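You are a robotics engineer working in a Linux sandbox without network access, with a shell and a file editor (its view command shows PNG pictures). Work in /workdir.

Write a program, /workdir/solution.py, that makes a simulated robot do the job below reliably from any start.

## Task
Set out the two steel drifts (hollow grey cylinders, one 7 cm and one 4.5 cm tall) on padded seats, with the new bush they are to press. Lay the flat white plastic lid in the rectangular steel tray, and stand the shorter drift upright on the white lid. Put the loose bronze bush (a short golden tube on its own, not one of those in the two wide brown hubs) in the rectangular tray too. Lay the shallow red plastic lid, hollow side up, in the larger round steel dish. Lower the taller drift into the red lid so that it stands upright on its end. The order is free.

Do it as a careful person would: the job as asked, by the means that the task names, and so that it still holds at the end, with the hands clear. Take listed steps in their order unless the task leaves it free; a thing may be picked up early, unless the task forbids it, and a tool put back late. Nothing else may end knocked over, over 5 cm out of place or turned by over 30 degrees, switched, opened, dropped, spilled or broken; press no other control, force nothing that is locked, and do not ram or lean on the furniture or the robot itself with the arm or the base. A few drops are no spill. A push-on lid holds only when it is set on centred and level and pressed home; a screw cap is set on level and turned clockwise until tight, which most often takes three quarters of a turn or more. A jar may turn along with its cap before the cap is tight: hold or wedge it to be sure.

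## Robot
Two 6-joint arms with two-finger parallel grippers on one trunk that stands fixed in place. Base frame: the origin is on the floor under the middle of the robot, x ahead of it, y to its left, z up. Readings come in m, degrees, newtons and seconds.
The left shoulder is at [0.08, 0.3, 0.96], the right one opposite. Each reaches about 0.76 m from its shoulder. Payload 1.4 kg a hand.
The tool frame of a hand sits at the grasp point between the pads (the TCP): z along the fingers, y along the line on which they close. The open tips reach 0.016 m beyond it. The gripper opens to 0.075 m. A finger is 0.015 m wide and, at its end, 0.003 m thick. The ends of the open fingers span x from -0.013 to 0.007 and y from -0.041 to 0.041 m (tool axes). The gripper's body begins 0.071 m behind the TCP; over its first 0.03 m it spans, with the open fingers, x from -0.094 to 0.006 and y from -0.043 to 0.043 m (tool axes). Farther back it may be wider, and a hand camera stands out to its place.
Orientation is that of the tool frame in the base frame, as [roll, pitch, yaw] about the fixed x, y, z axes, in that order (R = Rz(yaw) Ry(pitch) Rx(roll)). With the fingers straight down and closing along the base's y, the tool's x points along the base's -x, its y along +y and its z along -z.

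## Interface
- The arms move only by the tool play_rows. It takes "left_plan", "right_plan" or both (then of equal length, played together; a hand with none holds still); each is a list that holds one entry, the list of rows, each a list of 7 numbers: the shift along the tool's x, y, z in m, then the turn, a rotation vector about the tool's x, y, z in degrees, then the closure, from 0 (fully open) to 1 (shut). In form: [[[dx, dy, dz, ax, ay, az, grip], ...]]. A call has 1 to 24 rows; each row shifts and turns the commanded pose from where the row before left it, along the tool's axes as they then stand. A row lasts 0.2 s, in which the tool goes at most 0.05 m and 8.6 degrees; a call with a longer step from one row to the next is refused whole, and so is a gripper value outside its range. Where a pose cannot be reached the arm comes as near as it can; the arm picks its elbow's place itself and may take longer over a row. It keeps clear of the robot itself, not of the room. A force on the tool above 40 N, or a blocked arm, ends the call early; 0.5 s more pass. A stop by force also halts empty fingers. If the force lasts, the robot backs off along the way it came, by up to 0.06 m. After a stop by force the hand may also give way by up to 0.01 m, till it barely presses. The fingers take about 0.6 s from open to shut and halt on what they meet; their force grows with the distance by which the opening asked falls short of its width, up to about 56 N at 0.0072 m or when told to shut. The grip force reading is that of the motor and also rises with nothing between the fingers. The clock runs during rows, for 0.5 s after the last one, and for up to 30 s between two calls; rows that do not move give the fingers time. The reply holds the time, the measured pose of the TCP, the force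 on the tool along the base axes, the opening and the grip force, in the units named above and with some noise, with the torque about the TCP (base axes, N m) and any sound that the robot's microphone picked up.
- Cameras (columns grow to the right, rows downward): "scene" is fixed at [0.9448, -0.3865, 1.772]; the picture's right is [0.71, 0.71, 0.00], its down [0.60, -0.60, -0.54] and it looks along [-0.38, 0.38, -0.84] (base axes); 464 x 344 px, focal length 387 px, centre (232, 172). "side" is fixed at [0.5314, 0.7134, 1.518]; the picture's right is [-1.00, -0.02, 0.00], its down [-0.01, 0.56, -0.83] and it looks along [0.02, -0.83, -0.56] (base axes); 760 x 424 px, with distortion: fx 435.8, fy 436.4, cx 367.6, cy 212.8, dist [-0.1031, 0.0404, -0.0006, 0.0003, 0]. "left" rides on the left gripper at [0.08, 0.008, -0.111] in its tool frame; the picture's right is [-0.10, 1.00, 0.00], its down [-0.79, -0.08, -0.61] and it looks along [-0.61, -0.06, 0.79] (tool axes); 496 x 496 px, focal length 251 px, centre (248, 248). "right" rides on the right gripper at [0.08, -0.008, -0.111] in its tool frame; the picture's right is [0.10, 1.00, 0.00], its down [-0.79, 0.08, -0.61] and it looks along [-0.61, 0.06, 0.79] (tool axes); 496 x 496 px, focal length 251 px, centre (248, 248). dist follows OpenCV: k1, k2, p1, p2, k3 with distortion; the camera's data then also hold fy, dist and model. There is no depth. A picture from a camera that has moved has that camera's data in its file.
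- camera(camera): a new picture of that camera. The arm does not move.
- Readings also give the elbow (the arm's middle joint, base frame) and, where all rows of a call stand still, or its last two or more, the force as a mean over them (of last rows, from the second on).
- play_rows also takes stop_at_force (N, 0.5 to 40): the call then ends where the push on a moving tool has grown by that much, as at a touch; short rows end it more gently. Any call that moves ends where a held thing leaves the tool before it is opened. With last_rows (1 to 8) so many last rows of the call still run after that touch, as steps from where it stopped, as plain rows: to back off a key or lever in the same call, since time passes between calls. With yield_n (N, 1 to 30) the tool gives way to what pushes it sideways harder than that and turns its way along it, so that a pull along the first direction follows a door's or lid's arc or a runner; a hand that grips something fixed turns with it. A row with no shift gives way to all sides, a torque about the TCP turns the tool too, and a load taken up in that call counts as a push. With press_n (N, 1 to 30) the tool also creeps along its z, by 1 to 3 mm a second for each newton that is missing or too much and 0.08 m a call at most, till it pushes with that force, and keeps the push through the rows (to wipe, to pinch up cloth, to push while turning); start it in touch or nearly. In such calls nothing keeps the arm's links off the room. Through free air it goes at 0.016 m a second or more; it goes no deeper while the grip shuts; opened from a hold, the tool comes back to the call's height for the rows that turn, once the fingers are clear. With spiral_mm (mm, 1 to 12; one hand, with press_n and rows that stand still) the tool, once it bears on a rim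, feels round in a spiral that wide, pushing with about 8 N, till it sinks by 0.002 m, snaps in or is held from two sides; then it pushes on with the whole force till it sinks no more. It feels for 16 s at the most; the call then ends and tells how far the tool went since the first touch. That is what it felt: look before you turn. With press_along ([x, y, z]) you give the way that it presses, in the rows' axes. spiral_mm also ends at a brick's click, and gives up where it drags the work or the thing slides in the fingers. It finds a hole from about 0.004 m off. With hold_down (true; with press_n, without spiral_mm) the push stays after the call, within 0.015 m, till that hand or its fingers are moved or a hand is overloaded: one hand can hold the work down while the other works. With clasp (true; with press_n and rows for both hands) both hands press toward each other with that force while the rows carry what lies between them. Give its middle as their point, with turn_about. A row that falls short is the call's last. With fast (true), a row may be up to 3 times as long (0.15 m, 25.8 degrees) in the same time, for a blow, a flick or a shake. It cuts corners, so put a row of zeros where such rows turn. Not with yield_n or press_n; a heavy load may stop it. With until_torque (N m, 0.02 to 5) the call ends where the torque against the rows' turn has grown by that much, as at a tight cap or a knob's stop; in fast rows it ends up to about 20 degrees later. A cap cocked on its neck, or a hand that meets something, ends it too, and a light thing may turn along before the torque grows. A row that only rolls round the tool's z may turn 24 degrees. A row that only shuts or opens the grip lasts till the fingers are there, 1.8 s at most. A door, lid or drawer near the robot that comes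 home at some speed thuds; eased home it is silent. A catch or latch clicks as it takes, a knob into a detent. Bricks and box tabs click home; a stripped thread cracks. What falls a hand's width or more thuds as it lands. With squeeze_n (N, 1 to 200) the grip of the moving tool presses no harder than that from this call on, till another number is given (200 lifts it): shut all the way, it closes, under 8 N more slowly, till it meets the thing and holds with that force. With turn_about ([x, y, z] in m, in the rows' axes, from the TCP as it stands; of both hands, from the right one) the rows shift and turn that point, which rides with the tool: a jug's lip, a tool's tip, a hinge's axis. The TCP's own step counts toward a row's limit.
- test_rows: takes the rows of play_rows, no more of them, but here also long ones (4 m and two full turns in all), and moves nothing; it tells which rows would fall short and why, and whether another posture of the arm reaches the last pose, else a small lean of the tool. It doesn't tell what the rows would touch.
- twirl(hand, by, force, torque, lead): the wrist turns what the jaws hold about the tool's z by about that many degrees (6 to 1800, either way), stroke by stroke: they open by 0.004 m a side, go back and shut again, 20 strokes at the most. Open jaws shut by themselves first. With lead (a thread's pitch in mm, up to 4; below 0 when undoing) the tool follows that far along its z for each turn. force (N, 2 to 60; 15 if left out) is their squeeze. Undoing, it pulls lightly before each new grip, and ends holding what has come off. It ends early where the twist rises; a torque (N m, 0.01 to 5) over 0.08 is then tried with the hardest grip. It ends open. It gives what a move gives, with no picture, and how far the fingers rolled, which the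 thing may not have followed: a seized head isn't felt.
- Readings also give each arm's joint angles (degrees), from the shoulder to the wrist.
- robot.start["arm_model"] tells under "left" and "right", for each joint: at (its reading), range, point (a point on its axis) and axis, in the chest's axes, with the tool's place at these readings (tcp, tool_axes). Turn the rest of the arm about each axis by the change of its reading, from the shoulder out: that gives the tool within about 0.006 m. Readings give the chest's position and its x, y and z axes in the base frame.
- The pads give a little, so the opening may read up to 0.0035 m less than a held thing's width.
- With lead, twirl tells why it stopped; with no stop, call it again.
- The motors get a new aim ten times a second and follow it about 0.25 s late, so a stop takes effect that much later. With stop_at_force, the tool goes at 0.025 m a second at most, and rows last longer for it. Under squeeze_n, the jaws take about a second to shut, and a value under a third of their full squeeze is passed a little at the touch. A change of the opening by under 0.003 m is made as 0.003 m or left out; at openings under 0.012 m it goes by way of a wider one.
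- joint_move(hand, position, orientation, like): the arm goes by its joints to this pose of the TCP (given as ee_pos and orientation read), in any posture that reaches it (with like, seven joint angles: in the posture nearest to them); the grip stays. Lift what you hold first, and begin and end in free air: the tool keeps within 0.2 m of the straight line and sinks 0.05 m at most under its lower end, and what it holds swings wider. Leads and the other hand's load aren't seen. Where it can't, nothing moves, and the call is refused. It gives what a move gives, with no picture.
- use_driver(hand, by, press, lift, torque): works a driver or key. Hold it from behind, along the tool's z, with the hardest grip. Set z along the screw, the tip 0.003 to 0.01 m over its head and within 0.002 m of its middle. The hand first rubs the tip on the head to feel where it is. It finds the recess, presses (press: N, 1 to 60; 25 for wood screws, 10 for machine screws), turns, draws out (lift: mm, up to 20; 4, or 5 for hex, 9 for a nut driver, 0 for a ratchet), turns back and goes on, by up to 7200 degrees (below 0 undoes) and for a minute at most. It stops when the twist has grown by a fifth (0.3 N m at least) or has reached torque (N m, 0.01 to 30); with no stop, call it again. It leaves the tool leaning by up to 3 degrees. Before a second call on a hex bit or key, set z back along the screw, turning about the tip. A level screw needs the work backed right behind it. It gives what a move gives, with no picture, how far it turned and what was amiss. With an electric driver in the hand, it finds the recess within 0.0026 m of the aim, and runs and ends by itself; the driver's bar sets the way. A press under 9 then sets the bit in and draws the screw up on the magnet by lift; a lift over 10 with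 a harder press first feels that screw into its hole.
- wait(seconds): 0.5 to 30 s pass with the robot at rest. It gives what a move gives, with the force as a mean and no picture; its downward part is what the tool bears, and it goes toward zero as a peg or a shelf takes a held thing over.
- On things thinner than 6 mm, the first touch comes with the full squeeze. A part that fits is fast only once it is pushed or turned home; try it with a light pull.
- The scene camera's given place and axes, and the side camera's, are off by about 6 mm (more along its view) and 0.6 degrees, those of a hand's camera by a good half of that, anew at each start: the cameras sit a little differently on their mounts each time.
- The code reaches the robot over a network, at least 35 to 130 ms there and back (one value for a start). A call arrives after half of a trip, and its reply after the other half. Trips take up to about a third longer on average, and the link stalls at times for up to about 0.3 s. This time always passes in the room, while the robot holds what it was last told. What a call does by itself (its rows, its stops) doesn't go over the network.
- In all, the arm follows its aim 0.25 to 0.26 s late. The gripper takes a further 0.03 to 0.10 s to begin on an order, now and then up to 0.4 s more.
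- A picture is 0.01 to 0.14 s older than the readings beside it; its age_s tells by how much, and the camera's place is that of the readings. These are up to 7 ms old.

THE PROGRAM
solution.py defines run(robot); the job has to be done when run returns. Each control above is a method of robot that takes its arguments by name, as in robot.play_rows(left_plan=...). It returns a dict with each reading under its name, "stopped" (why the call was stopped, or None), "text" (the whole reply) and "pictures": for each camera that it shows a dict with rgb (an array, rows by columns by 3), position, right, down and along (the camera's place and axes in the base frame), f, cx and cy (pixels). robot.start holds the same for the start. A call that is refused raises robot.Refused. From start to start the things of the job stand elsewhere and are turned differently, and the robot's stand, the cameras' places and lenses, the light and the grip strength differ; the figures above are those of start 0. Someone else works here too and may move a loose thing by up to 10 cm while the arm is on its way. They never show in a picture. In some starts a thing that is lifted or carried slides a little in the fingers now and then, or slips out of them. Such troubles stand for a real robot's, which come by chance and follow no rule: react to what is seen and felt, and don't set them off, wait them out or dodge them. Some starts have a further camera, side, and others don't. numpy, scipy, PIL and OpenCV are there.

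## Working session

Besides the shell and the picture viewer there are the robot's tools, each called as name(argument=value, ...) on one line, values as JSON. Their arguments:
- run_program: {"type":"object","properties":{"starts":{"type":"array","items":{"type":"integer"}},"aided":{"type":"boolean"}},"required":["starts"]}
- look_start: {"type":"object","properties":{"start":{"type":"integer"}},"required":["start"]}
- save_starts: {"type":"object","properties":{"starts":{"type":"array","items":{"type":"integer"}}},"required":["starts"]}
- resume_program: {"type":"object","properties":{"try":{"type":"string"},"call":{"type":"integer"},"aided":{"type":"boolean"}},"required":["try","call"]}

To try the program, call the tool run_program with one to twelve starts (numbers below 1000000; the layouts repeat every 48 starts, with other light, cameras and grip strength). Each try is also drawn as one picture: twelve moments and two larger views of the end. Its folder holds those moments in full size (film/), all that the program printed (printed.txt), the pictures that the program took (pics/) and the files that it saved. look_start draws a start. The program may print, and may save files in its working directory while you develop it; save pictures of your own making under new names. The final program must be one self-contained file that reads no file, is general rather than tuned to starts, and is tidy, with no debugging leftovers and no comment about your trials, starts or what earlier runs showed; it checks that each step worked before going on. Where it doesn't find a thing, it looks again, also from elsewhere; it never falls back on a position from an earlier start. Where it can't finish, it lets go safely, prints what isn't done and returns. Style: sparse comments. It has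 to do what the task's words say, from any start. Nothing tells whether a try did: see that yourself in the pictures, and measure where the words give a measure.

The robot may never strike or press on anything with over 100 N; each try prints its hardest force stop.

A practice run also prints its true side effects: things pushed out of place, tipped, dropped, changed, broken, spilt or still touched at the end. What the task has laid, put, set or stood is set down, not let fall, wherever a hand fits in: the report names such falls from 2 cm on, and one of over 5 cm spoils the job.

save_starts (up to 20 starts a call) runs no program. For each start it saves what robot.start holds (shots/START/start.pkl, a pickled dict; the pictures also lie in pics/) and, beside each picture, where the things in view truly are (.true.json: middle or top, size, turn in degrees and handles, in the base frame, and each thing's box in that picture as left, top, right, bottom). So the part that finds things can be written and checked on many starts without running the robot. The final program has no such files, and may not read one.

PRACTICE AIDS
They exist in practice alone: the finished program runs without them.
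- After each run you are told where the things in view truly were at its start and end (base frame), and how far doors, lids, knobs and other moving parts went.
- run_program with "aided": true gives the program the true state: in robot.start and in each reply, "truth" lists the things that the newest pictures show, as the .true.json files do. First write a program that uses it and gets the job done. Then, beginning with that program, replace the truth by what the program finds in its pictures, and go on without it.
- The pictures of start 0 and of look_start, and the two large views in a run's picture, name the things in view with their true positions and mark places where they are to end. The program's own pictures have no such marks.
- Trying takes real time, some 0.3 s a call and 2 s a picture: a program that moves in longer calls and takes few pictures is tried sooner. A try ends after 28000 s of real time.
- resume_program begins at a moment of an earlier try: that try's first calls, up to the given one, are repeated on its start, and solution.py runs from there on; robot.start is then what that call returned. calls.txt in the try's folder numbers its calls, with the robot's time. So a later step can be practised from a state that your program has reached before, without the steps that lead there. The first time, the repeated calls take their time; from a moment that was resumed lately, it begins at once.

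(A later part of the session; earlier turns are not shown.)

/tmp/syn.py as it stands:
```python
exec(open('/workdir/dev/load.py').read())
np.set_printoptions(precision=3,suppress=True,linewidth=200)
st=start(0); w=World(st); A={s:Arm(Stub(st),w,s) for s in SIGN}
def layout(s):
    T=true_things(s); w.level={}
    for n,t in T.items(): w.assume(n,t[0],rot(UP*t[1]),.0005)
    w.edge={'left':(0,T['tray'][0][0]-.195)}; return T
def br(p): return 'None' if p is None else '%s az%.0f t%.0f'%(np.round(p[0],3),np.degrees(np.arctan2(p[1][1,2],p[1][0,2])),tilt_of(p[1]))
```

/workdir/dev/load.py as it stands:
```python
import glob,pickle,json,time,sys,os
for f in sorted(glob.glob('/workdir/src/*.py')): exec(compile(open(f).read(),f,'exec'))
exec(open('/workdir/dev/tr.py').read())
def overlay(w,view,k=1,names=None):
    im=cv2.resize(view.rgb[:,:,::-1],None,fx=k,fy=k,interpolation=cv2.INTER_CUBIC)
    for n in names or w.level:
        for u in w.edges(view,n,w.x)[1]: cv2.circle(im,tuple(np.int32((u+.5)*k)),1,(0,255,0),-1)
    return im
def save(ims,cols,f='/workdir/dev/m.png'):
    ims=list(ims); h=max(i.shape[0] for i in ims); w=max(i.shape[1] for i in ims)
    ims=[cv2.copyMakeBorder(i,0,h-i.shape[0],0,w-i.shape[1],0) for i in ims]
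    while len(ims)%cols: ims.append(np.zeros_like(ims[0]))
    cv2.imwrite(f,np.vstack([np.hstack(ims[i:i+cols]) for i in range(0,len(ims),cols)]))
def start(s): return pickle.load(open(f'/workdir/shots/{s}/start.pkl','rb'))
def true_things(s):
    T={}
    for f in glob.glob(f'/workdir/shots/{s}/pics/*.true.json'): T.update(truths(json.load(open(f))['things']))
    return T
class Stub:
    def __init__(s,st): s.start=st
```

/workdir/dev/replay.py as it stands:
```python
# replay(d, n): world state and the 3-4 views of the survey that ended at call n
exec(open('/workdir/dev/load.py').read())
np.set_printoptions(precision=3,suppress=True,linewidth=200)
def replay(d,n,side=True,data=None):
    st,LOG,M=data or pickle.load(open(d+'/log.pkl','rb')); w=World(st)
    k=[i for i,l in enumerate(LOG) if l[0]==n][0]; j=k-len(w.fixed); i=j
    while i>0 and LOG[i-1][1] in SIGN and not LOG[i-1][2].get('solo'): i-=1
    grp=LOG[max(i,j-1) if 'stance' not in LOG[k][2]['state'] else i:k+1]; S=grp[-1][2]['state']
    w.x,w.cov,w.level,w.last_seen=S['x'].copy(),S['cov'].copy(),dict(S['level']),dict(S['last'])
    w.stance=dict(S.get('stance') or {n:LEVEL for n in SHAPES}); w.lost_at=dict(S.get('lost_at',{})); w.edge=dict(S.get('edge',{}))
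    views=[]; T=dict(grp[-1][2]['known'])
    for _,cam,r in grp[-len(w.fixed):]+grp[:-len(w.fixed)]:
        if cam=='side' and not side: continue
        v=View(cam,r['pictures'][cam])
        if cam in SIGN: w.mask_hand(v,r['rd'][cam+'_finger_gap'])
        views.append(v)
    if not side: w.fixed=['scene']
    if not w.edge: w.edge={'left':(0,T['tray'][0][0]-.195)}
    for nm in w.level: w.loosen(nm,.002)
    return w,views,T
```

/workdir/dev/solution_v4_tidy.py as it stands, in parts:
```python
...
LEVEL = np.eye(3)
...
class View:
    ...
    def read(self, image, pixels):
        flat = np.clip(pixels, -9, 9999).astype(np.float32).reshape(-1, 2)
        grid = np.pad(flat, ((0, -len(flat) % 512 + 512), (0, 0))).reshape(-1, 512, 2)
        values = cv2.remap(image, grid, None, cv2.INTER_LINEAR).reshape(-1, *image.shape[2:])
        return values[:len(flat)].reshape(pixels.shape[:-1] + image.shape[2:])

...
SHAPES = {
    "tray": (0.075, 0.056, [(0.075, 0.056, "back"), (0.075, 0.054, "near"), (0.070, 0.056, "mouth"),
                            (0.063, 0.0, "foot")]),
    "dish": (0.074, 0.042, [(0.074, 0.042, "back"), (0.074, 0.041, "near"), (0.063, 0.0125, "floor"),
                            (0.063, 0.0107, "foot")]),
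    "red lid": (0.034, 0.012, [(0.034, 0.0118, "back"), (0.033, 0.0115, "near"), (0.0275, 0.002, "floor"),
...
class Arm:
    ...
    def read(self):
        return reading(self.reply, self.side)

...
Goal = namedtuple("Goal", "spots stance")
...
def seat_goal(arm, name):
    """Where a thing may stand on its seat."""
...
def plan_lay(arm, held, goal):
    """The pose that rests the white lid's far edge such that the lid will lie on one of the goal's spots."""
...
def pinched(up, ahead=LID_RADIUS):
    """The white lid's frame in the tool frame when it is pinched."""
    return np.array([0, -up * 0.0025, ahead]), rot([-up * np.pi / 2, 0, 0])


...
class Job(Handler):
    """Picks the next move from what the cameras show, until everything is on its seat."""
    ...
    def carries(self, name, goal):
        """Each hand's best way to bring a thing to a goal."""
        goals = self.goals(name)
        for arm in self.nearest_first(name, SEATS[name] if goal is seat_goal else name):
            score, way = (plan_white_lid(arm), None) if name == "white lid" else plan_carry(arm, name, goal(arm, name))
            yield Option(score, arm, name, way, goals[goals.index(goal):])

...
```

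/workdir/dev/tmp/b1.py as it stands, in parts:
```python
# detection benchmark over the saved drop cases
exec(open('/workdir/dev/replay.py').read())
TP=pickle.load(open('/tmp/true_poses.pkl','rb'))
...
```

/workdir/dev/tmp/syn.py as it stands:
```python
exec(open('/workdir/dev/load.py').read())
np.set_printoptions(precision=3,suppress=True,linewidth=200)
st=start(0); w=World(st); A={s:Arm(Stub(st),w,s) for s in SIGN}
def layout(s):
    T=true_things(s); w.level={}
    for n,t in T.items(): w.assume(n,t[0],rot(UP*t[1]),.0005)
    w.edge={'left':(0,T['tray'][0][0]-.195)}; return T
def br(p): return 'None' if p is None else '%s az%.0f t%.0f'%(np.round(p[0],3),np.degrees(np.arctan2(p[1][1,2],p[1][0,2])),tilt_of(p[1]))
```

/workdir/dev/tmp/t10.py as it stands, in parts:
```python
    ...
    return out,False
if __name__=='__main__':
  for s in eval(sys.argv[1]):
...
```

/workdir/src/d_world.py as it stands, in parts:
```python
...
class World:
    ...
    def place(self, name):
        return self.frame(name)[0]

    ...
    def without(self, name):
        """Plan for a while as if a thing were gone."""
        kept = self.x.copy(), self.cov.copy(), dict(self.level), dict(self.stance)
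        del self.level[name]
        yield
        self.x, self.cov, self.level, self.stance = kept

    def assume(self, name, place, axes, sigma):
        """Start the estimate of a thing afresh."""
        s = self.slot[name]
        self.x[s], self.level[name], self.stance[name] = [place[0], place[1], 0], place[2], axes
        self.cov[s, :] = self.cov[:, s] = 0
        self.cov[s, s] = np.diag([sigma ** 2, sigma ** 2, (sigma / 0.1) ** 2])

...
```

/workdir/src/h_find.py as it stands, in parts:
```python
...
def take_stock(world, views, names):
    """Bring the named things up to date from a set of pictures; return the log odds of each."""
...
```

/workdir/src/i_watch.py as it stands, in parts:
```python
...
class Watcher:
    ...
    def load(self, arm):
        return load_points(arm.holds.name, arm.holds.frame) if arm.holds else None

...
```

```bash
cd /workdir && cat src/g_plan.py
```

```text
# How standing things are held: fingertip height over the foot and lead past the axis, spare opening to
# take and to leave, squeeze, and how far the thing may lean when set down.
Grip = namedtuple("Grip", "height lead take leave squeeze lean")
GRIPS = {
    "bush": Grip(0.008, 0.002, 0.027, 0.007, 25, 9),
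    "red lid": Grip(0.003, 0.002, 0.007, 0.007, 22, 12),
    "short drift": Grip(0.023, 0.005, 0.039, 0.024, 200, 3),
    "tall drift": Grip(0.044, 0.005, 0.043, 0.028, 200, 3),
}
Way = namedtuple("Way", "pose gap width entry")
Goal = namedtuple("Goal", "spots stance")
TILTS = range(40, 74, 3)
SWINGS = (0, 8, -8, 16, -16, 25, -25, 40, -40)
FALLEN_GRIPS = ([(tilt, 0) for tilt in (61, 55, 67, 73, 49, 40, 30, 20, 82, 90, 110, 125, 140, 150)]
                + [(tilt, 180) for tilt in (30, 40, 55, 70, 90, 120)] + [(90, 90), (90, -90)])
OVERHEAD = 0.975


def choose(arm, candidates, gap, path_margin, ignore=()):
    """The (score, pose) with the most room and reach for its cost, out of (cost, pose) pairs."""
    if not candidates:
        return -1.0, None
    costs, poses = np.array([c for c, _ in candidates]), stacked([pose for _, pose in candidates])
    bound = np.minimum(reach(arm, poses) + 0.001, ROOM)
    able = bound > -0.003
    bound[able] = np.minimum(bound[able], room(arm.world, (poses[0][able], poses[1][able]), gap, ignore=ignore))
    winner = -1.0, None
    for k in np.argsort(costs - bound)[:40]:
        if bound[k] - costs[k] <= winner[0] + 0.0003:
            break
        pose = candidates[k][1]
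        winner = max(winner, (min(bound[k], path_margin(pose)) - costs[k], pose), key=first)
    return winner


def shifted(pose, shift):
    return pose[0] + shift, pose[1]


def overhead(arm, pose, load=None):
    """The pose lifted until the hand and its load are above everything."""
    points = np.vstack(hand_points(MAX_GAP) + (() if load is None else (load,)))
    return raised(arm, pose, max(pose[0][2], OVERHEAD - (points @ pose[1][2]).min()))


def above(arm, pose, height):
    """On the slant along which the shoulder alone lowers the hand to the pose."""
    return shifted(pose, height * (UP - 0.4 * heading(bearing(arm.side, pose[0]))))


def run_up(pose):
    return shifted(pose, 0.012 * UP - 0.035 * pose[1][:, 2])


def in_tool(pose, frame):
    return (frame[0] - pose[0]) @ pose[1], pose[1].T @ frame[1]


def tool_at(frame, held):
    R = frame[1] @ held[1].T
    return frame[0] - R @ held[0], R


def load_points(name, held):
    return placed(held, body_points(name))


def side_grips(arm, name):
    """Ways to hold a standing thing: a cost, the width between the pads, and the (cost, pose) pairs that do it."""
    foot, grip = arm.world.place(name), GRIPS[name]
    for tilt in sorted(TILTS, key=lambda t: abs(t - 49)):
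        candidates = []
        for swing in SWINGS + (60, -60):
            azimuth = bearing(arm.side, foot) + swing
            R = attitude(azimuth, tilt)
            candidates.append((abs(swing) * 5e-5, (foot + grip.height * UP + grip.lead * heading(azimuth) - R @ TIP, R)))
        yield abs(tilt - 49) * 5e-5, 2 * SHAPES[name][0], candidates


def fallen_grips(arm, name):
    """The same for a fallen thing: from all round its axis, across it or by its ends."""
    (origin, axes), (radius, length, _) = arm.world.frame(name), SHAPES[name]
    for tilt, roll in FALLEN_GRIPS:
        height = GRIPS[name].height + 0.008 if roll == 0 and tilt <= 90 else length / 2
        candidates = []
        for spin, depth in product(range(0, 360, 10), (0.012, 0.008, 0.005)):
            R, ahead = attitude(spin, tilt, roll), heading(spin)
            p = height * UP + (depth - abs(ahead @ R @ (TIP - HEEL)) / 2) * ahead - R @ (TIP + HEEL) / 2
            if tilt_of(axes @ R) < 75:
                candidates.append((0.4 * (0.012 - depth), (origin + axes @ p, axes @ R)))
        yield 0.0, length if abs(roll) == 90 else 2 * radius, candidates


def plan_take(arm, name, gap, candidates):
    def path_margin(pose):
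        path = [overhead(arm, run_up(pose)), run_up(pose), pose, overhead(arm, pose)]
        return min(room_along(arm.world, path, gap, ignore=[name]), clearance(arm.world, placed(pose, swept(gap)), [name]))

    return choose(arm, candidates, gap, path_margin, [name])


def standing(arm, name, held, spot):
    """(cost, tool axes) pairs with which a held thing stands near a spot; the bush may also lie."""
    allowed = GRIPS[name].lean
    tilts = range(31, 74, 6) if name == "bush" else tilt_of(held[1].T) + np.arange(-allowed, allowed + 1, 3)
    for tilt, swing in product(tilts, SWINGS):
        R = attitude(bearing(arm.side, spot) + swing, tilt)
        lean = np.degrees(np.arccos(np.clip(R[2] @ held[1][:, 2], -1, 1)))
        lean = abs((lean + 45) % 90 - 45) if name == "bush" else lean
        if lean < allowed + 4:
            yield abs(swing) * 5e-5 + 0.002 * lean / allowed, R


def lying(arm, name, held, spot, turns=range(0, 360, 20)):
    """The same for laying a drift down."""
    for turn, spin in product(turns, range(0, 360, 10)):
        R = tipped(bearing(arm.side, spot) + turn, 90) @ rot(UP * np.radians(spin)) @ held[1].T
        roll = posture(arm.side, spot, R)[0][5]
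        if tilt_of(R) < 70 and abs(roll) < 110:
            yield abs(roll) * 1e-5, R


def crosswise(arm, name, held, spot):
    """Lying across the arm's reach, where the wrist can take a drift so as to stand it up."""
    return lying(arm, name, held, spot, (-108, -95, 95, 108))


def anyhow(arm, name, held, spot):
    return [(0.0, attitude(bearing(arm.side, spot), tilt)) for tilt in range(20, 70, 10)]


def plan_set(arm, name, held, width, goal):
    """The pose that puts a held thing on one of the goal's spots."""
    load, gap = load_points(name, held), leaving(name, width, goal)
    candidates, drops = [], [0] if "drift" in name and goal.stance is standing else [0, 0.005, 0.01]
    for turn_cost, R in goal.stance(arm, name, held, np.mean([spot for _, spot in goal.spots], 0)):
        offset = np.r_[(R @ middle(name, held))[:2], (load @ R[2]).min()]
        candidates += [(cost + turn_cost + 0.3 * drop, (spot + drop * UP - offset, R))
                       for (cost, spot), drop in product(goal.spots, drops)]

    def path_margin(pose):
        down = [overhead(arm, above(arm, pose, 0.03), load), above(arm, pose, 0.03), above(arm, pose, 0.015)]
        away = [pose, run_up(pose), overhead(arm, run_up(pose))]
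        return min(room_along(arm.world, down, gap, load, flat), room_along(arm.world, away, gap, None, flat))

    flat = ["white lid"]
    return choose(arm, candidates, gap, path_margin, flat)


def leaving(name, width, goal):
    return min(MAX_GAP, width + (GRIPS[name].leave if goal.stance is standing else 0.012))


def seat_goal(arm, name):
    """Where a thing may stand on its seat."""
    world, seat = arm.world, SEATS[name]
    origin, axes = world.frame(seat)
    origin = origin + floor_of(seat) * UP
    if name == "white lid":
        spots = [(0.1 * (0.012 - x) + 0.004 * (y < 0), origin + axes @ [x, y, 0]) for x in (0.012, 0.005) for y in (0.027, -0.027)]
        return Goal([(cost - min(0, clearance(world, spot + body_points(name), [name, seat])), spot) for cost, spot in spots], standing)
    if seat == "tray":
        spots = origin + np.mgrid[-0.03:0.03:7j, -0.054:0.054:13j, 0:0:1j].reshape(3, -1).T @ axes.T
        if not world.upright("white lid") or world.seat("white lid") != "tray":
            spots = spots[(spots - origin) @ axes[:, 1] < -0.04]
        gaps = clearance(world, spots[:, None] + body_points(name) + 0.002 * UP, [name])
        return Goal([(0.5 * max(0, ROOM - gap), spot) for gap, spot in zip(gaps, spots) if gap > 0.002], standing)
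    play, price = {"white lid": (0.016, 0.15), "dish": (0.021, 0.1), "red lid": (0.004, 0.6)}[seat]
    ways = [heading(a) * r for r in (play / 2, play) for a in range(0, 360, 45)]
    return Goal([(price * np.linalg.norm(way), origin + way) for way in [np.zeros(3)] + ways], standing)


def free_spots(world, name, costs):
    """The cheapest few (cost, place) pairs on the free strip along the bench's edge."""
    spots = np.mgrid[0.04:0.1:4j, -0.42:0.42:43j, BENCH:BENCH:1j].reshape(3, -1).T
    spots[:, 0] -= world.past_edge(spots * [0, 1, 0])
    cost = costs(spots) + 0.03 * np.maximum(0, 0.06 - world.past_edge(spots))
    for other in set(world.level) - {name}:
        frame = world.frame(other)
        apart = np.linalg.norm((spots - middle(other, frame))[:, :2], axis=1) - SHAPES[other][0] - SHAPES[name][0]
        cost += 0.15 * np.maximum(0, 0.06 - apart)
    return [(cost[k] - cost.min(), spots[k]) for k in np.argsort(cost)[:5]]


def aside_goal(arm, name):
    """Standing on the bench near its seat, out of the lanes along which the hands go to the containers."""
    containers = [arm.world.place(other) for other in CONTAINERS if other in arm.world.level]
    own = CONTAINERS[name in ("red lid", "tall drift")]

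    def costs(spots):
        cost = 0.1 * np.maximum(0, np.linalg.norm(spots - arm_base(arm.side), axis=1) - 0.58)
        for place in containers:
            side = "left" if place[1] > 0 else "right"
            cost += 0.05 * np.maximum(0, 0.09 - abs((spots - place) @ heading(bearing(side, place) + 90)))
        return cost + (0.02 * abs(spots[:, 1] - arm.world.place(own)[1]) if own in arm.world.level else 0)

    return Goal(free_spots(arm.world, name, costs), standing)


def lying_goal(arm, name):
    """Lying on the bench near the shoulder."""
    def costs(spots):
        return 0.1 * np.maximum(0.42, np.linalg.norm(spots - arm_base(arm.side), axis=1))

    return Goal(free_spots(arm.world, name, costs), lying)


def turning_goal(arm, name):
    return lying_goal(arm, name)._replace(stance=crosswise)


def last_resort(arm, name):
    return lying_goal(arm, name)._replace(stance=anyhow)


def plan_carry(arm, name, goal):
    """The best (score, way) to take a thing such that it can also be put down at the goal."""
    world, winner = arm.world, (-1.0, None)
    frame = world.frame(name)
    for cost, width, candidates in (side_grips if world.upright(name) else fallen_grips)(arm, name):
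        if not (candidates and goal.spots and any(goal.stance(arm, name, in_tool(candidates[0][1], frame), goal.spots[0][1]))):
            continue
        for gap in sorted({min(MAX_GAP, width + spare) for spare in (GRIPS[name].take, 0.014)}, reverse=True):
            price = cost + 0.5 * max(0, min(0.024, GRIPS[name].take) - gap + width)
            score, pose = plan_take(arm, name, gap, candidates) if ROOM - price > winner[0] else winner
            if score - price > max(winner[0], -0.005):
                with world.without(name):
                    there = plan_set(arm, name, in_tool(pose, frame), width, goal)[0]
                winner = max(winner, (min(score, there) - price, Way(pose, gap, width, run_up(pose)[0] - pose[0])), key=first)
                if there < score:
                    break
    return winner


def bite(name, middles, axes):
    """How deep between the pads a drift lies, and how far from square to them, all in the tool frame."""
    radius, length, _ = SHAPES[name]
    skew = np.arcsin(np.clip(abs(axes[:, 1]), 0, 1))
    usable = np.maximum(0, length / 2 - 0.003 - radius * np.tan(skew))
    x, _, z = (middles + np.linspace(-usable, usable, 15)[..., None] * axes).T
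    depth = np.min([TIP[2] - z, TIP[0] - x, x - HEEL[0], z + 0.015], 0)
    return np.sort(depth, 1)[:, -3], np.degrees(skew)


def plan_extract(arm, name):
    """(score, way) pairs for picking a drift out of a tight place; the jaws may turn it as they close."""
    world, rng = arm.world, np.random.default_rng(0)
    (radius, length, _), frame = SHAPES[name], world.frame(name)
    centre = middle(name, frame)
    slant = above(arm, (centre, LEVEL), 0.035)[0] - centre

    def judge(trials, gap):
        R = attitude(bearing(arm.side, centre) + trials[:, 0], trials[:, 1], trials[:, 2])
        p, entry = centre - np.einsum("kij,kj->ki", R, trials[:, 3:]), slant - R[..., 1] * (slant @ R)[:, 1:2]
        axes = frame[1][:, 2] @ R
        depth, skew = bite(name, trials[:, 3:], axes)
        endwise = (skew > 55) & (length < 0.05)
        cost = 0.5 * np.maximum(0, 0.006 - depth) + 2 * np.maximum(0, 0.002 - depth)
        cost += 0.1 * np.maximum(0, abs(unit(axes[:, ::2])[:, 1]) - 0.88) * ~endwise + 0.1 * abs(trials[:, 4])
        cost += np.interp(np.where(endwise, 90 - skew, skew), [0, 25, 42, 90], [0, 0.001, 0.003, 0.05])
        score = np.minimum(0.7 * reach(arm, (p, R)) - 0.002, 0.006) - cost
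        for share in (0, 0.3, 0.6):
            able = score > max(-0.015, np.sort(score)[-200] if share else -1)
            pose = (p + share * entry)[able], R[able]
            fingers = (placed(pose, hand_points(round(gap, 3))[0]) - frame[0]) @ frame[1]
            margin = np.minimum(room(world, pose, gap, None if share else swept(gap), [name]),
                                distance_to(name, beyond_rim(name, fingers), fingers[..., 2]).min(1))
            score[able] = np.minimum(score[able], margin - cost[able])
            score[~able] -= 0.03
        k = score.argmax()
        return score, Way((p[k], R[k]), gap, length if endwise[k] else 2 * radius, entry[k])

    spread = np.array([30, 15, 0 if world.upright(name) else 35, 0.012, 0.006, 0.012])
    for gap in np.linspace(2 * radius + 0.009, MAX_GAP, 4):
        trials = [0, 50, 0, 0, 0, 0.008] + spread * rng.normal(size=(4000, 6))
        for jitter in (0.3, 0.15, 0.08, 0.04):
            trials = trials[np.argsort(-judge(trials, gap)[0])[:30]]
            trials = np.vstack([trials] + [trials + jitter * spread * rng.normal(size=trials.shape) for _ in range(15)])
        scores, way = judge(trials, gap)
        yield scores.max(), way


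def squared(name, held, width):
    """A thing's frame in the tool frame once the jaws have centred it and turned it square."""
    radius, length, _ = SHAPES[name]
    axis = held[1][:, 2]
    aim = unit(axis * ([1, 0, 1] if width == 2 * radius else [0, 1, 0]))
    axes = rot(unit(np.cross(axis, aim)) * np.arccos(min(1, axis @ aim))) @ held[1]
    return middle(name, held) * [1, 0, 1] - axes[:, 2] * length / 2, axes


HOOK_GAP, PINCH_GAP, SLIP_GAP = 0.05, 0.04, 0.012
LID_RADIUS, LID_INSET, LID_READY = SHAPES["white lid"][0], 0.015, 0.024


def hook_lead(tilt):
    """How far beyond the white lid's middle the fingertips are when they bear on its far edge."""
    return np.sqrt(LID_RADIUS ** 2 - HOOK_GAP ** 2 / 4) + 0.004 * np.tan(np.radians(tilt))


def plan_hook(arm):
    """The pose behind the white lid from which it is drawn to the bench's edge."""
    world, lid = arm.world, arm.world.place("white lid")
    candidates = []
    for azimuth, tilt in product(range(-50, 51, 10), range(30, 55, 4)):
        R = attitude(azimuth, tilt)
        pose = lid + (hook_lead(tilt) + 0.007) * heading(azimuth) - R @ TIP, R
        candidates.append((abs(azimuth) * 8e-5 + abs(tilt - 42) * 5e-5, pose))

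    def path_margin(pose):
        ahead = forward(pose)
        way = -((world.past_edge(lid) - LID_INSET) / ahead[0] + 0.007) * ahead
        trail = lid + np.linspace(0.4, 1, 8)[:, None, None] * way + body_points("white lid")
        return min(room_along(world, [overhead(arm, pose), pose, shifted(pose, way)], HOOK_GAP, ignore=["white lid"]),
                   clearance(world, trail, ["white lid"]).min() + 0.008)

    return choose(arm, candidates, HOOK_GAP, path_margin, ["white lid"])


def forward(pose):
    return unit(pose[1][:, 2] * [1, 1, 0])


def pinching(world, azimuth, tilt, roll):
    """The pose with one finger over and one under the overhanging part of the white lid."""
    lid, R, ahead = world.place("white lid"), attitude(azimuth, tilt, roll), heading(azimuth)
    fingers = hand_points(PINCH_GAP)[0] @ R.T
    low = fingers[fingers @ R[:, 1] * R[2, 1] < 0] + (LID_RADIUS - 0.004) * -ahead + lid
    back = max(0, (world.past_edge(low).max() + 0.005) / ahead[0])
    return lid + 0.003 * UP - (LID_RADIUS - 0.004 + back) * ahead, R


def plan_pinch(arm):
    world, candidates = arm.world, []
    for azimuth, tilt, roll in product(range(-45, 46, 15), (84, 78, 72, 66), (90, -90)):
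        pose = pinching(world, azimuth, tilt, roll)
        overlap = LID_RADIUS + TIP[2] - np.linalg.norm((pose[0] - world.place("white lid"))[:2])
        hinge = posture(arm.side, *backed(pose))[2][3]
        if overlap > 0.011 and np.hypot(max(0, hinge[0] - 0.14), max(0, hinge[2] - 0.94)) > 0.055:
            candidates.append((0.5 * (0.02 - overlap) + (84 - tilt) * 2e-4 + abs(azimuth) * 2e-5 + (roll < 0) * 0.001, pose))

    def path_margin(pose):
        path = [overhead(arm, backed(pose)), backed(pose), pose]
        return min(room_along(world, path, PINCH_GAP, ignore=["white lid"]), reach(arm, stacked(path)).min() + 0.007)

    return choose(arm, candidates, PINCH_GAP, path_margin, ["white lid"])


def backed(pose):
    return shifted(pose, -0.03 * forward(pose))


def plan_lay(arm, held, goal):
    """The pose that rests the white lid's far edge such that the lid will lie on one of the goal's spots."""
    world, load = arm.world, load_points("white lid", held)
    candidates = []
    for (cost, spot), swing, tilt in product(goal.spots, range(-32, 25, 8), range(43, 66, 3)):
        azimuth = bearing(arm.side, spot) + swing
        R = attitude(azimuth, tilt, 90 * np.sign(held[1][1, 2]))
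        toe = spot + LID_RADIUS * heading(azimuth)
        candidates.append((cost + (65 - tilt) * 2e-4, (toe - R @ held[0] - LID_RADIUS * R[:, 2], R)))

    def path_margin(pose):
        return min(room_along(world, [overhead(arm, above(arm, pose, 0.03), load), above(arm, pose, 0.03), pose], SLIP_GAP),
                   room_along(world, [pose, slid_out(pose), overhead(arm, slid_out(pose))], SLIP_GAP))

    return choose(arm, candidates, SLIP_GAP, path_margin)


def pinched(up, ahead=LID_RADIUS):
    """The white lid's frame in the tool frame when it is pinched."""
    return np.array([0, -up * 0.0025, ahead]), rot([-up * np.pi / 2, 0, 0])


def plan_white_lid(arm):
    """The worst score of the moves that the white lid still needs."""
    near = arm.world.past_edge(arm.world.place("white lid")) < LID_READY
    score, pose = plan_pinch(arm) if near else plan_hook(arm)
    if pose is None:
        return score
    with arm.world.without("white lid"):
        return min(score + 0.003 * near, plan_lay(arm, pinched(1), seat_goal(arm, "white lid"))[0] + 0.002)


def slid_out(pose):
    return shifted(pose, 0.002 * UP - 0.028 * pose[1][:, 2])
```

```bash
cd /workdir && cat /tmp/t9.py; cat > /tmp/w3.py <<'E'
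exec(open('/workdir/dev/replay.py').read())
def job_at(d,n):
    data=pickle.load(open(d+'/log.pkl','rb')); w,views,T=replay(d,n,data=data); take_stock(w,views,list(SHAPES))
    j=Job(Stub(data[0])); j.world=w
    for a in j.arms.values(): a.world=w
    return j
if __name__=='__main__':
  for d in sys.argv[1:]:
    j=job_at(glob.glob('runs/'+d)[0],10); w=j.world; a=j.arms['right']; print(d,w.place('tray'),w.x[w.slot['right']][:3]*1e3,np.degrees(w.x[w.slot['right']][3:]))
    for dx,dy in ((0,0),(-.03,0),(-.025,-.02)):
      w.x[w.slot['tray']][:2]+=[dx,dy]
      for c,spot in seat_goal(a,'white lid').spots[:2]:
        with w.without('white lid'):
            lay=plan_lay(a,pinched(1),Goal([(0,spot)],standing))[0]
            w.assume('white lid',spot+[.004,0,0],LEVEL,.001)
            r=[max(o.score for o in j.carries(n,seat_goal)) for n in ('bush','short drift')]
        print(' ',dx,dy,np.round(spot-w.place('tray'),3),'lay %.1f bush %.1f drift %.1f'%(lay*1e3,r[0]*1e3,r[1]*1e3))
      w.x[w.slot['tray']][:2]-=[dx,dy]
E
OMP_NUM_THREADS=1 python3 /tmp/w3.py 030_start216 030_start222 030_start219
```

```text
exec(open('/tmp/syn.py').read())
j=Job(Stub(st)); w=j.world; A=j.arms
for s in eval(sys.argv[1]):
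    T=layout(s); out=[]; t0=time.time(); j.detours.clear()
    for _ in range(9):
        if not j.pending(): break
        o=j.next_move()
        if o.score<FEASIBLE: out.append('STUCK %.1f'%(o.score*1e3)); break
        n=o.name; g=o.goals[0](o.arm,n)
        if n=='white lid': spot,ax=min(g.spots,key=first)[1],LEVEL; e=''
        else:
            held=in_tool(o.way.pose,w.frame(n))
            with w.without(n): s2,p=plan_set(o.arm,n,held,o.way.width,o.goals[0](o.arm,n))
            spot=placed(p,load_points(n,held)).mean(0); ax=LEVEL; e='/%d'%round(tilt_of(o.way.pose[1]))+('g' if o.way.gap-o.way.width<GRIPS[n].take-.001 else '')
        w.assume(n,resting(w,n,spot,ax),ax,.0005); j.detours[n]+=o.goals[0] is not seat_goal
        out.append('%s%s%s %.1f%s'%(n[:2],o.arm.side[0].upper(),'' if o.goals[0] is seat_goal else '*',o.score*1e3,e))
    print('%2d'%s,T['tray'][0][:2],' | '.join(out),'%.0fs'%(time.time()-t0),flush=True)
030_start216 [ 0.734 -0.073  0.9  ] [5.372 0.433 1.489] [ 0.23   0.131  0.016  0.492  0.877 -2.72 ]
  0 0 [0.012 0.027 0.004] lay 3.6 bush -0.6 drift -1.3
  0 0 [ 0.012 -0.027  0.004] lay 9.4 bush -6.9 drift 4.1
  -0.03 0 [0.012 0.027 0.004] lay 9.4 bush 5.2 drift 8.4
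  -0.03 0 [ 0.012 -0.027  0.004] lay 9.4 bush 0.4 drift 9.9
  -0.025 -0.02 [0.012 0.027 0.004] lay 9.4 bush 5.2 drift 9.8
  -0.025 -0.02 [ 0.012 -0.027  0.004] lay 9.4 bush 0.4 drift 9.9
030_start222 [ 0.736 -0.076  0.9  ] [ 9.1   -2.943  1.085] [-0.223  0.31   0.349  1.166  0.825  0.417]
  0 0 [0.012 0.027 0.004] lay 3.6 bush -0.5 drift -2.0
  0 0 [ 0.012 -0.027  0.004] lay 9.4 bush -6.9 drift 3.5
  -0.03 0 [0.012 0.027 0.004] lay 9.4 bush 5.2 drift 5.7
  -0.03 0 [ 0.012 -0.027  0.004] lay 9.4 bush 0.4 drift 6.5
  -0.025 -0.02 [0.012 0.027 0.004] lay 9.4 bush 5.2 drift 6.5
  -0.025 -0.02 [ 0.012 -0.027  0.004] lay 9.4 bush 0.4 drift 6.5
030_start219 [ 0.729 -0.126  0.9  ] [3.719 1.122 1.055] [ 0.001  0.168  0.361  2.375 -0.254  1.108]
  0 0 [0.012 0.027 0.004] lay 9.4 bush 4.9 drift 5.8
  0 0 [ 0.012 -0.027  0.004] lay 9.4 bush -0.0 drift 9.0
  -0.03 0 [0.012 0.027 0.004] lay 9.4 bush 8.6 drift 9.9
  -0.03 0 [ 0.012 -0.027  0.004] lay 9.4 bush 9.1 drift 11.3
  -0.025 -0.02 [0.012 0.027 0.004] lay 9.4 bush 9.9 drift 11.1
  -0.025 -0.02 [ 0.012 -0.027  0.004] lay 9.4 bush 9.4 drift 11.3
```

```bash
cd /workdir && for s in 218 224 227; do grep -E "SETBACK|OPTION|SURVEY" runs/030_start$s/out.txt | grep -B1 -A2 "left the tool" | cut -c1-170; echo; done; cat /tmp/b3.py /tmp/slide.py; cat /tmp/syn.py
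```

```text
#97 OPTION short drift right seat_goal 0.0118 [ 0.508 -0.083  0.938] az26 t52 0.0750 0.0360
#113 SETBACK the right hand was stopped (stopped in row 3 (right hand): the held thing left the tool; the commanded pose is now the measured one)
SURVEY 128 tr23(-13,-1) di20(-11,-5) re46(-10,-4) ta19(-9,-2) wh24(-11,-4) bu64(-13,-4) sh32(-12,-3) missing []
#128 OPTION short drift right seat_goal 0.0118 [ 0.509 -0.083  0.938] az26 t52 0.0750 0.0360

#105 OPTION short drift right seat_goal 0.0117 [ 0.538 -0.012  0.937] az31 t55 0.0750 0.0360
#119 SETBACK the right hand was stopped (stopped in row 4 (right hand): the held thing left the tool; the commanded pose is now the measured one)
SURVEY 134 tr22(-2,-2) di22(0,-2) re38(1,-2) ta29(1,-3) wh24(1,-4) bu47(-4,-3) sh37(0,-4) missing []
#134 OPTION short drift right seat_goal 0.0117 [ 0.534 -0.012  0.937] az31 t55 0.0750 0.0360

#140 OPTION red lid left seat_goal 0.0107 [0.524 0.311 0.917] az1 t55 0.0750 0.0680
#156 SETBACK the left hand was stopped (stopped in row 12 (left hand): the held thing left the tool; the commanded pose is now the measured one)
SURVEY 169 tr22(4,0) di28(-1,-1) ta40(1,-2) wh6(0,-2) bu40(-1,-2) sh23(-0,-1) re43(-0,-1) missing []
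#169 OPTION red lid left seat_goal 0.0107 [0.574 0.213 0.919] az-10 t43 0.0750 0.0680

# planning on logged states: RUN:call
exec(open('/tmp/b2.py').read().split("if sys.argv[0].endswith('b2")[0])
def state(key):
    f='/tmp/cs/st_%s.st'%key.replace(':','_')
    if not os.path.exists(f):
        run,n=key.split(':'); st_,LOG,M=pickle.load(open(glob.glob('runs/'+run+'*')[0]+'/log.pkl','rb')); r=[l for l in LOG if l[0]>int(n)][0][2]; pickle.dump((r['state'],World(st_).slot),open(f,'wb'))
    S,w.slot=pickle.load(open(f,'rb')); w.x,w.cov,w.level,w.stance,w.edge=S['x'].copy(),S['cov'].copy(),dict(S['level']),dict(S['stance']),dict(S['edge']); j.detours.clear(); j.dropped=set()
K3='027_start100:293 027_start100:215 027_start101:245 027_start101:279 027_start104:195 027_start104:223 027_start105:246 027_start105:294 027_start106:339 027_start107:294 027_start103:227 027_start103:329'.split()
if sys.argv[0].endswith('b3.py'):
  for key in (sys.argv[2:] or K3)[int(sys.argv[1])::2]:
    t0=time.time(); state(key); s=''
    for nm in [n for n in j.pending() if 'drift' in n]:
        f=w.frame(nm); c=middle(nm,f); a=f[1][:,2]; s+='%s %s az%d t%d '%(nm[:2],np.round(c-w.place(('tray','dish')[nm[0]=='t']),3)[:2],np.degrees(np.arctan2(a[1],a[0])),np.degrees(np.arccos(a[2].clip(-1,1))))
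    x=w.place('tray')[0]; out,ok=sim(); print(key[9:],'OK ' if ok else 'BAD','%.2f'%x,s,' | '.join(out),'%.0fs'%(time.time()-t0),flush=True)
import glob,re,numpy as np,sys
for d in sorted(glob.glob(sys.argv[1])):
    cur=[];out=[];name=None
    def flush():
        if len(cur)>1:
            a=np.array(cur); ch=np.abs(a[:,:3]-a[0,:3]).max(0)
            if ch[2]>3 or ch[:2].max()>7 or (a[:,3].max()>4 and name not in('red','white')) or (name=='red' and a[:,3].max()>14): out.append('%s %s'%(name,a.astype(int).tolist()))
    for l in open(d+'/out.txt'):
        m=re.search(r'OPTION (\w+)',l)
        if m: flush(); cur=[]; name=m[1]
        m=re.search(r'held off \[(.*)\] tilt (\d+)',l)
        if m: cur.append([*map(float,m[1].split()),float(m[2])])
    flush()
    if out: print(d[5:],out)
exec(open('/workdir/dev/load.py').read())
np.set_printoptions(precision=3,suppress=True,linewidth=200)
st=start(0); w=World(st); A={s:Arm(Stub(st),w,s) for s in SIGN}
def layout(s):
    T=true_things(s); w.level={}
    for n,t in T.items(): w.assume(n,t[0],rot(UP*t[1]),.0005)
    w.edge={'left':(0,T['tray'][0][0]-.195)}; return T
def br(p): return 'None' if p is None else '%s az%.0f t%.0f'%(np.round(p[0],3),np.degrees(np.arctan2(p[1][1,2],p[1][0,2])),tilt_of(p[1]))
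```

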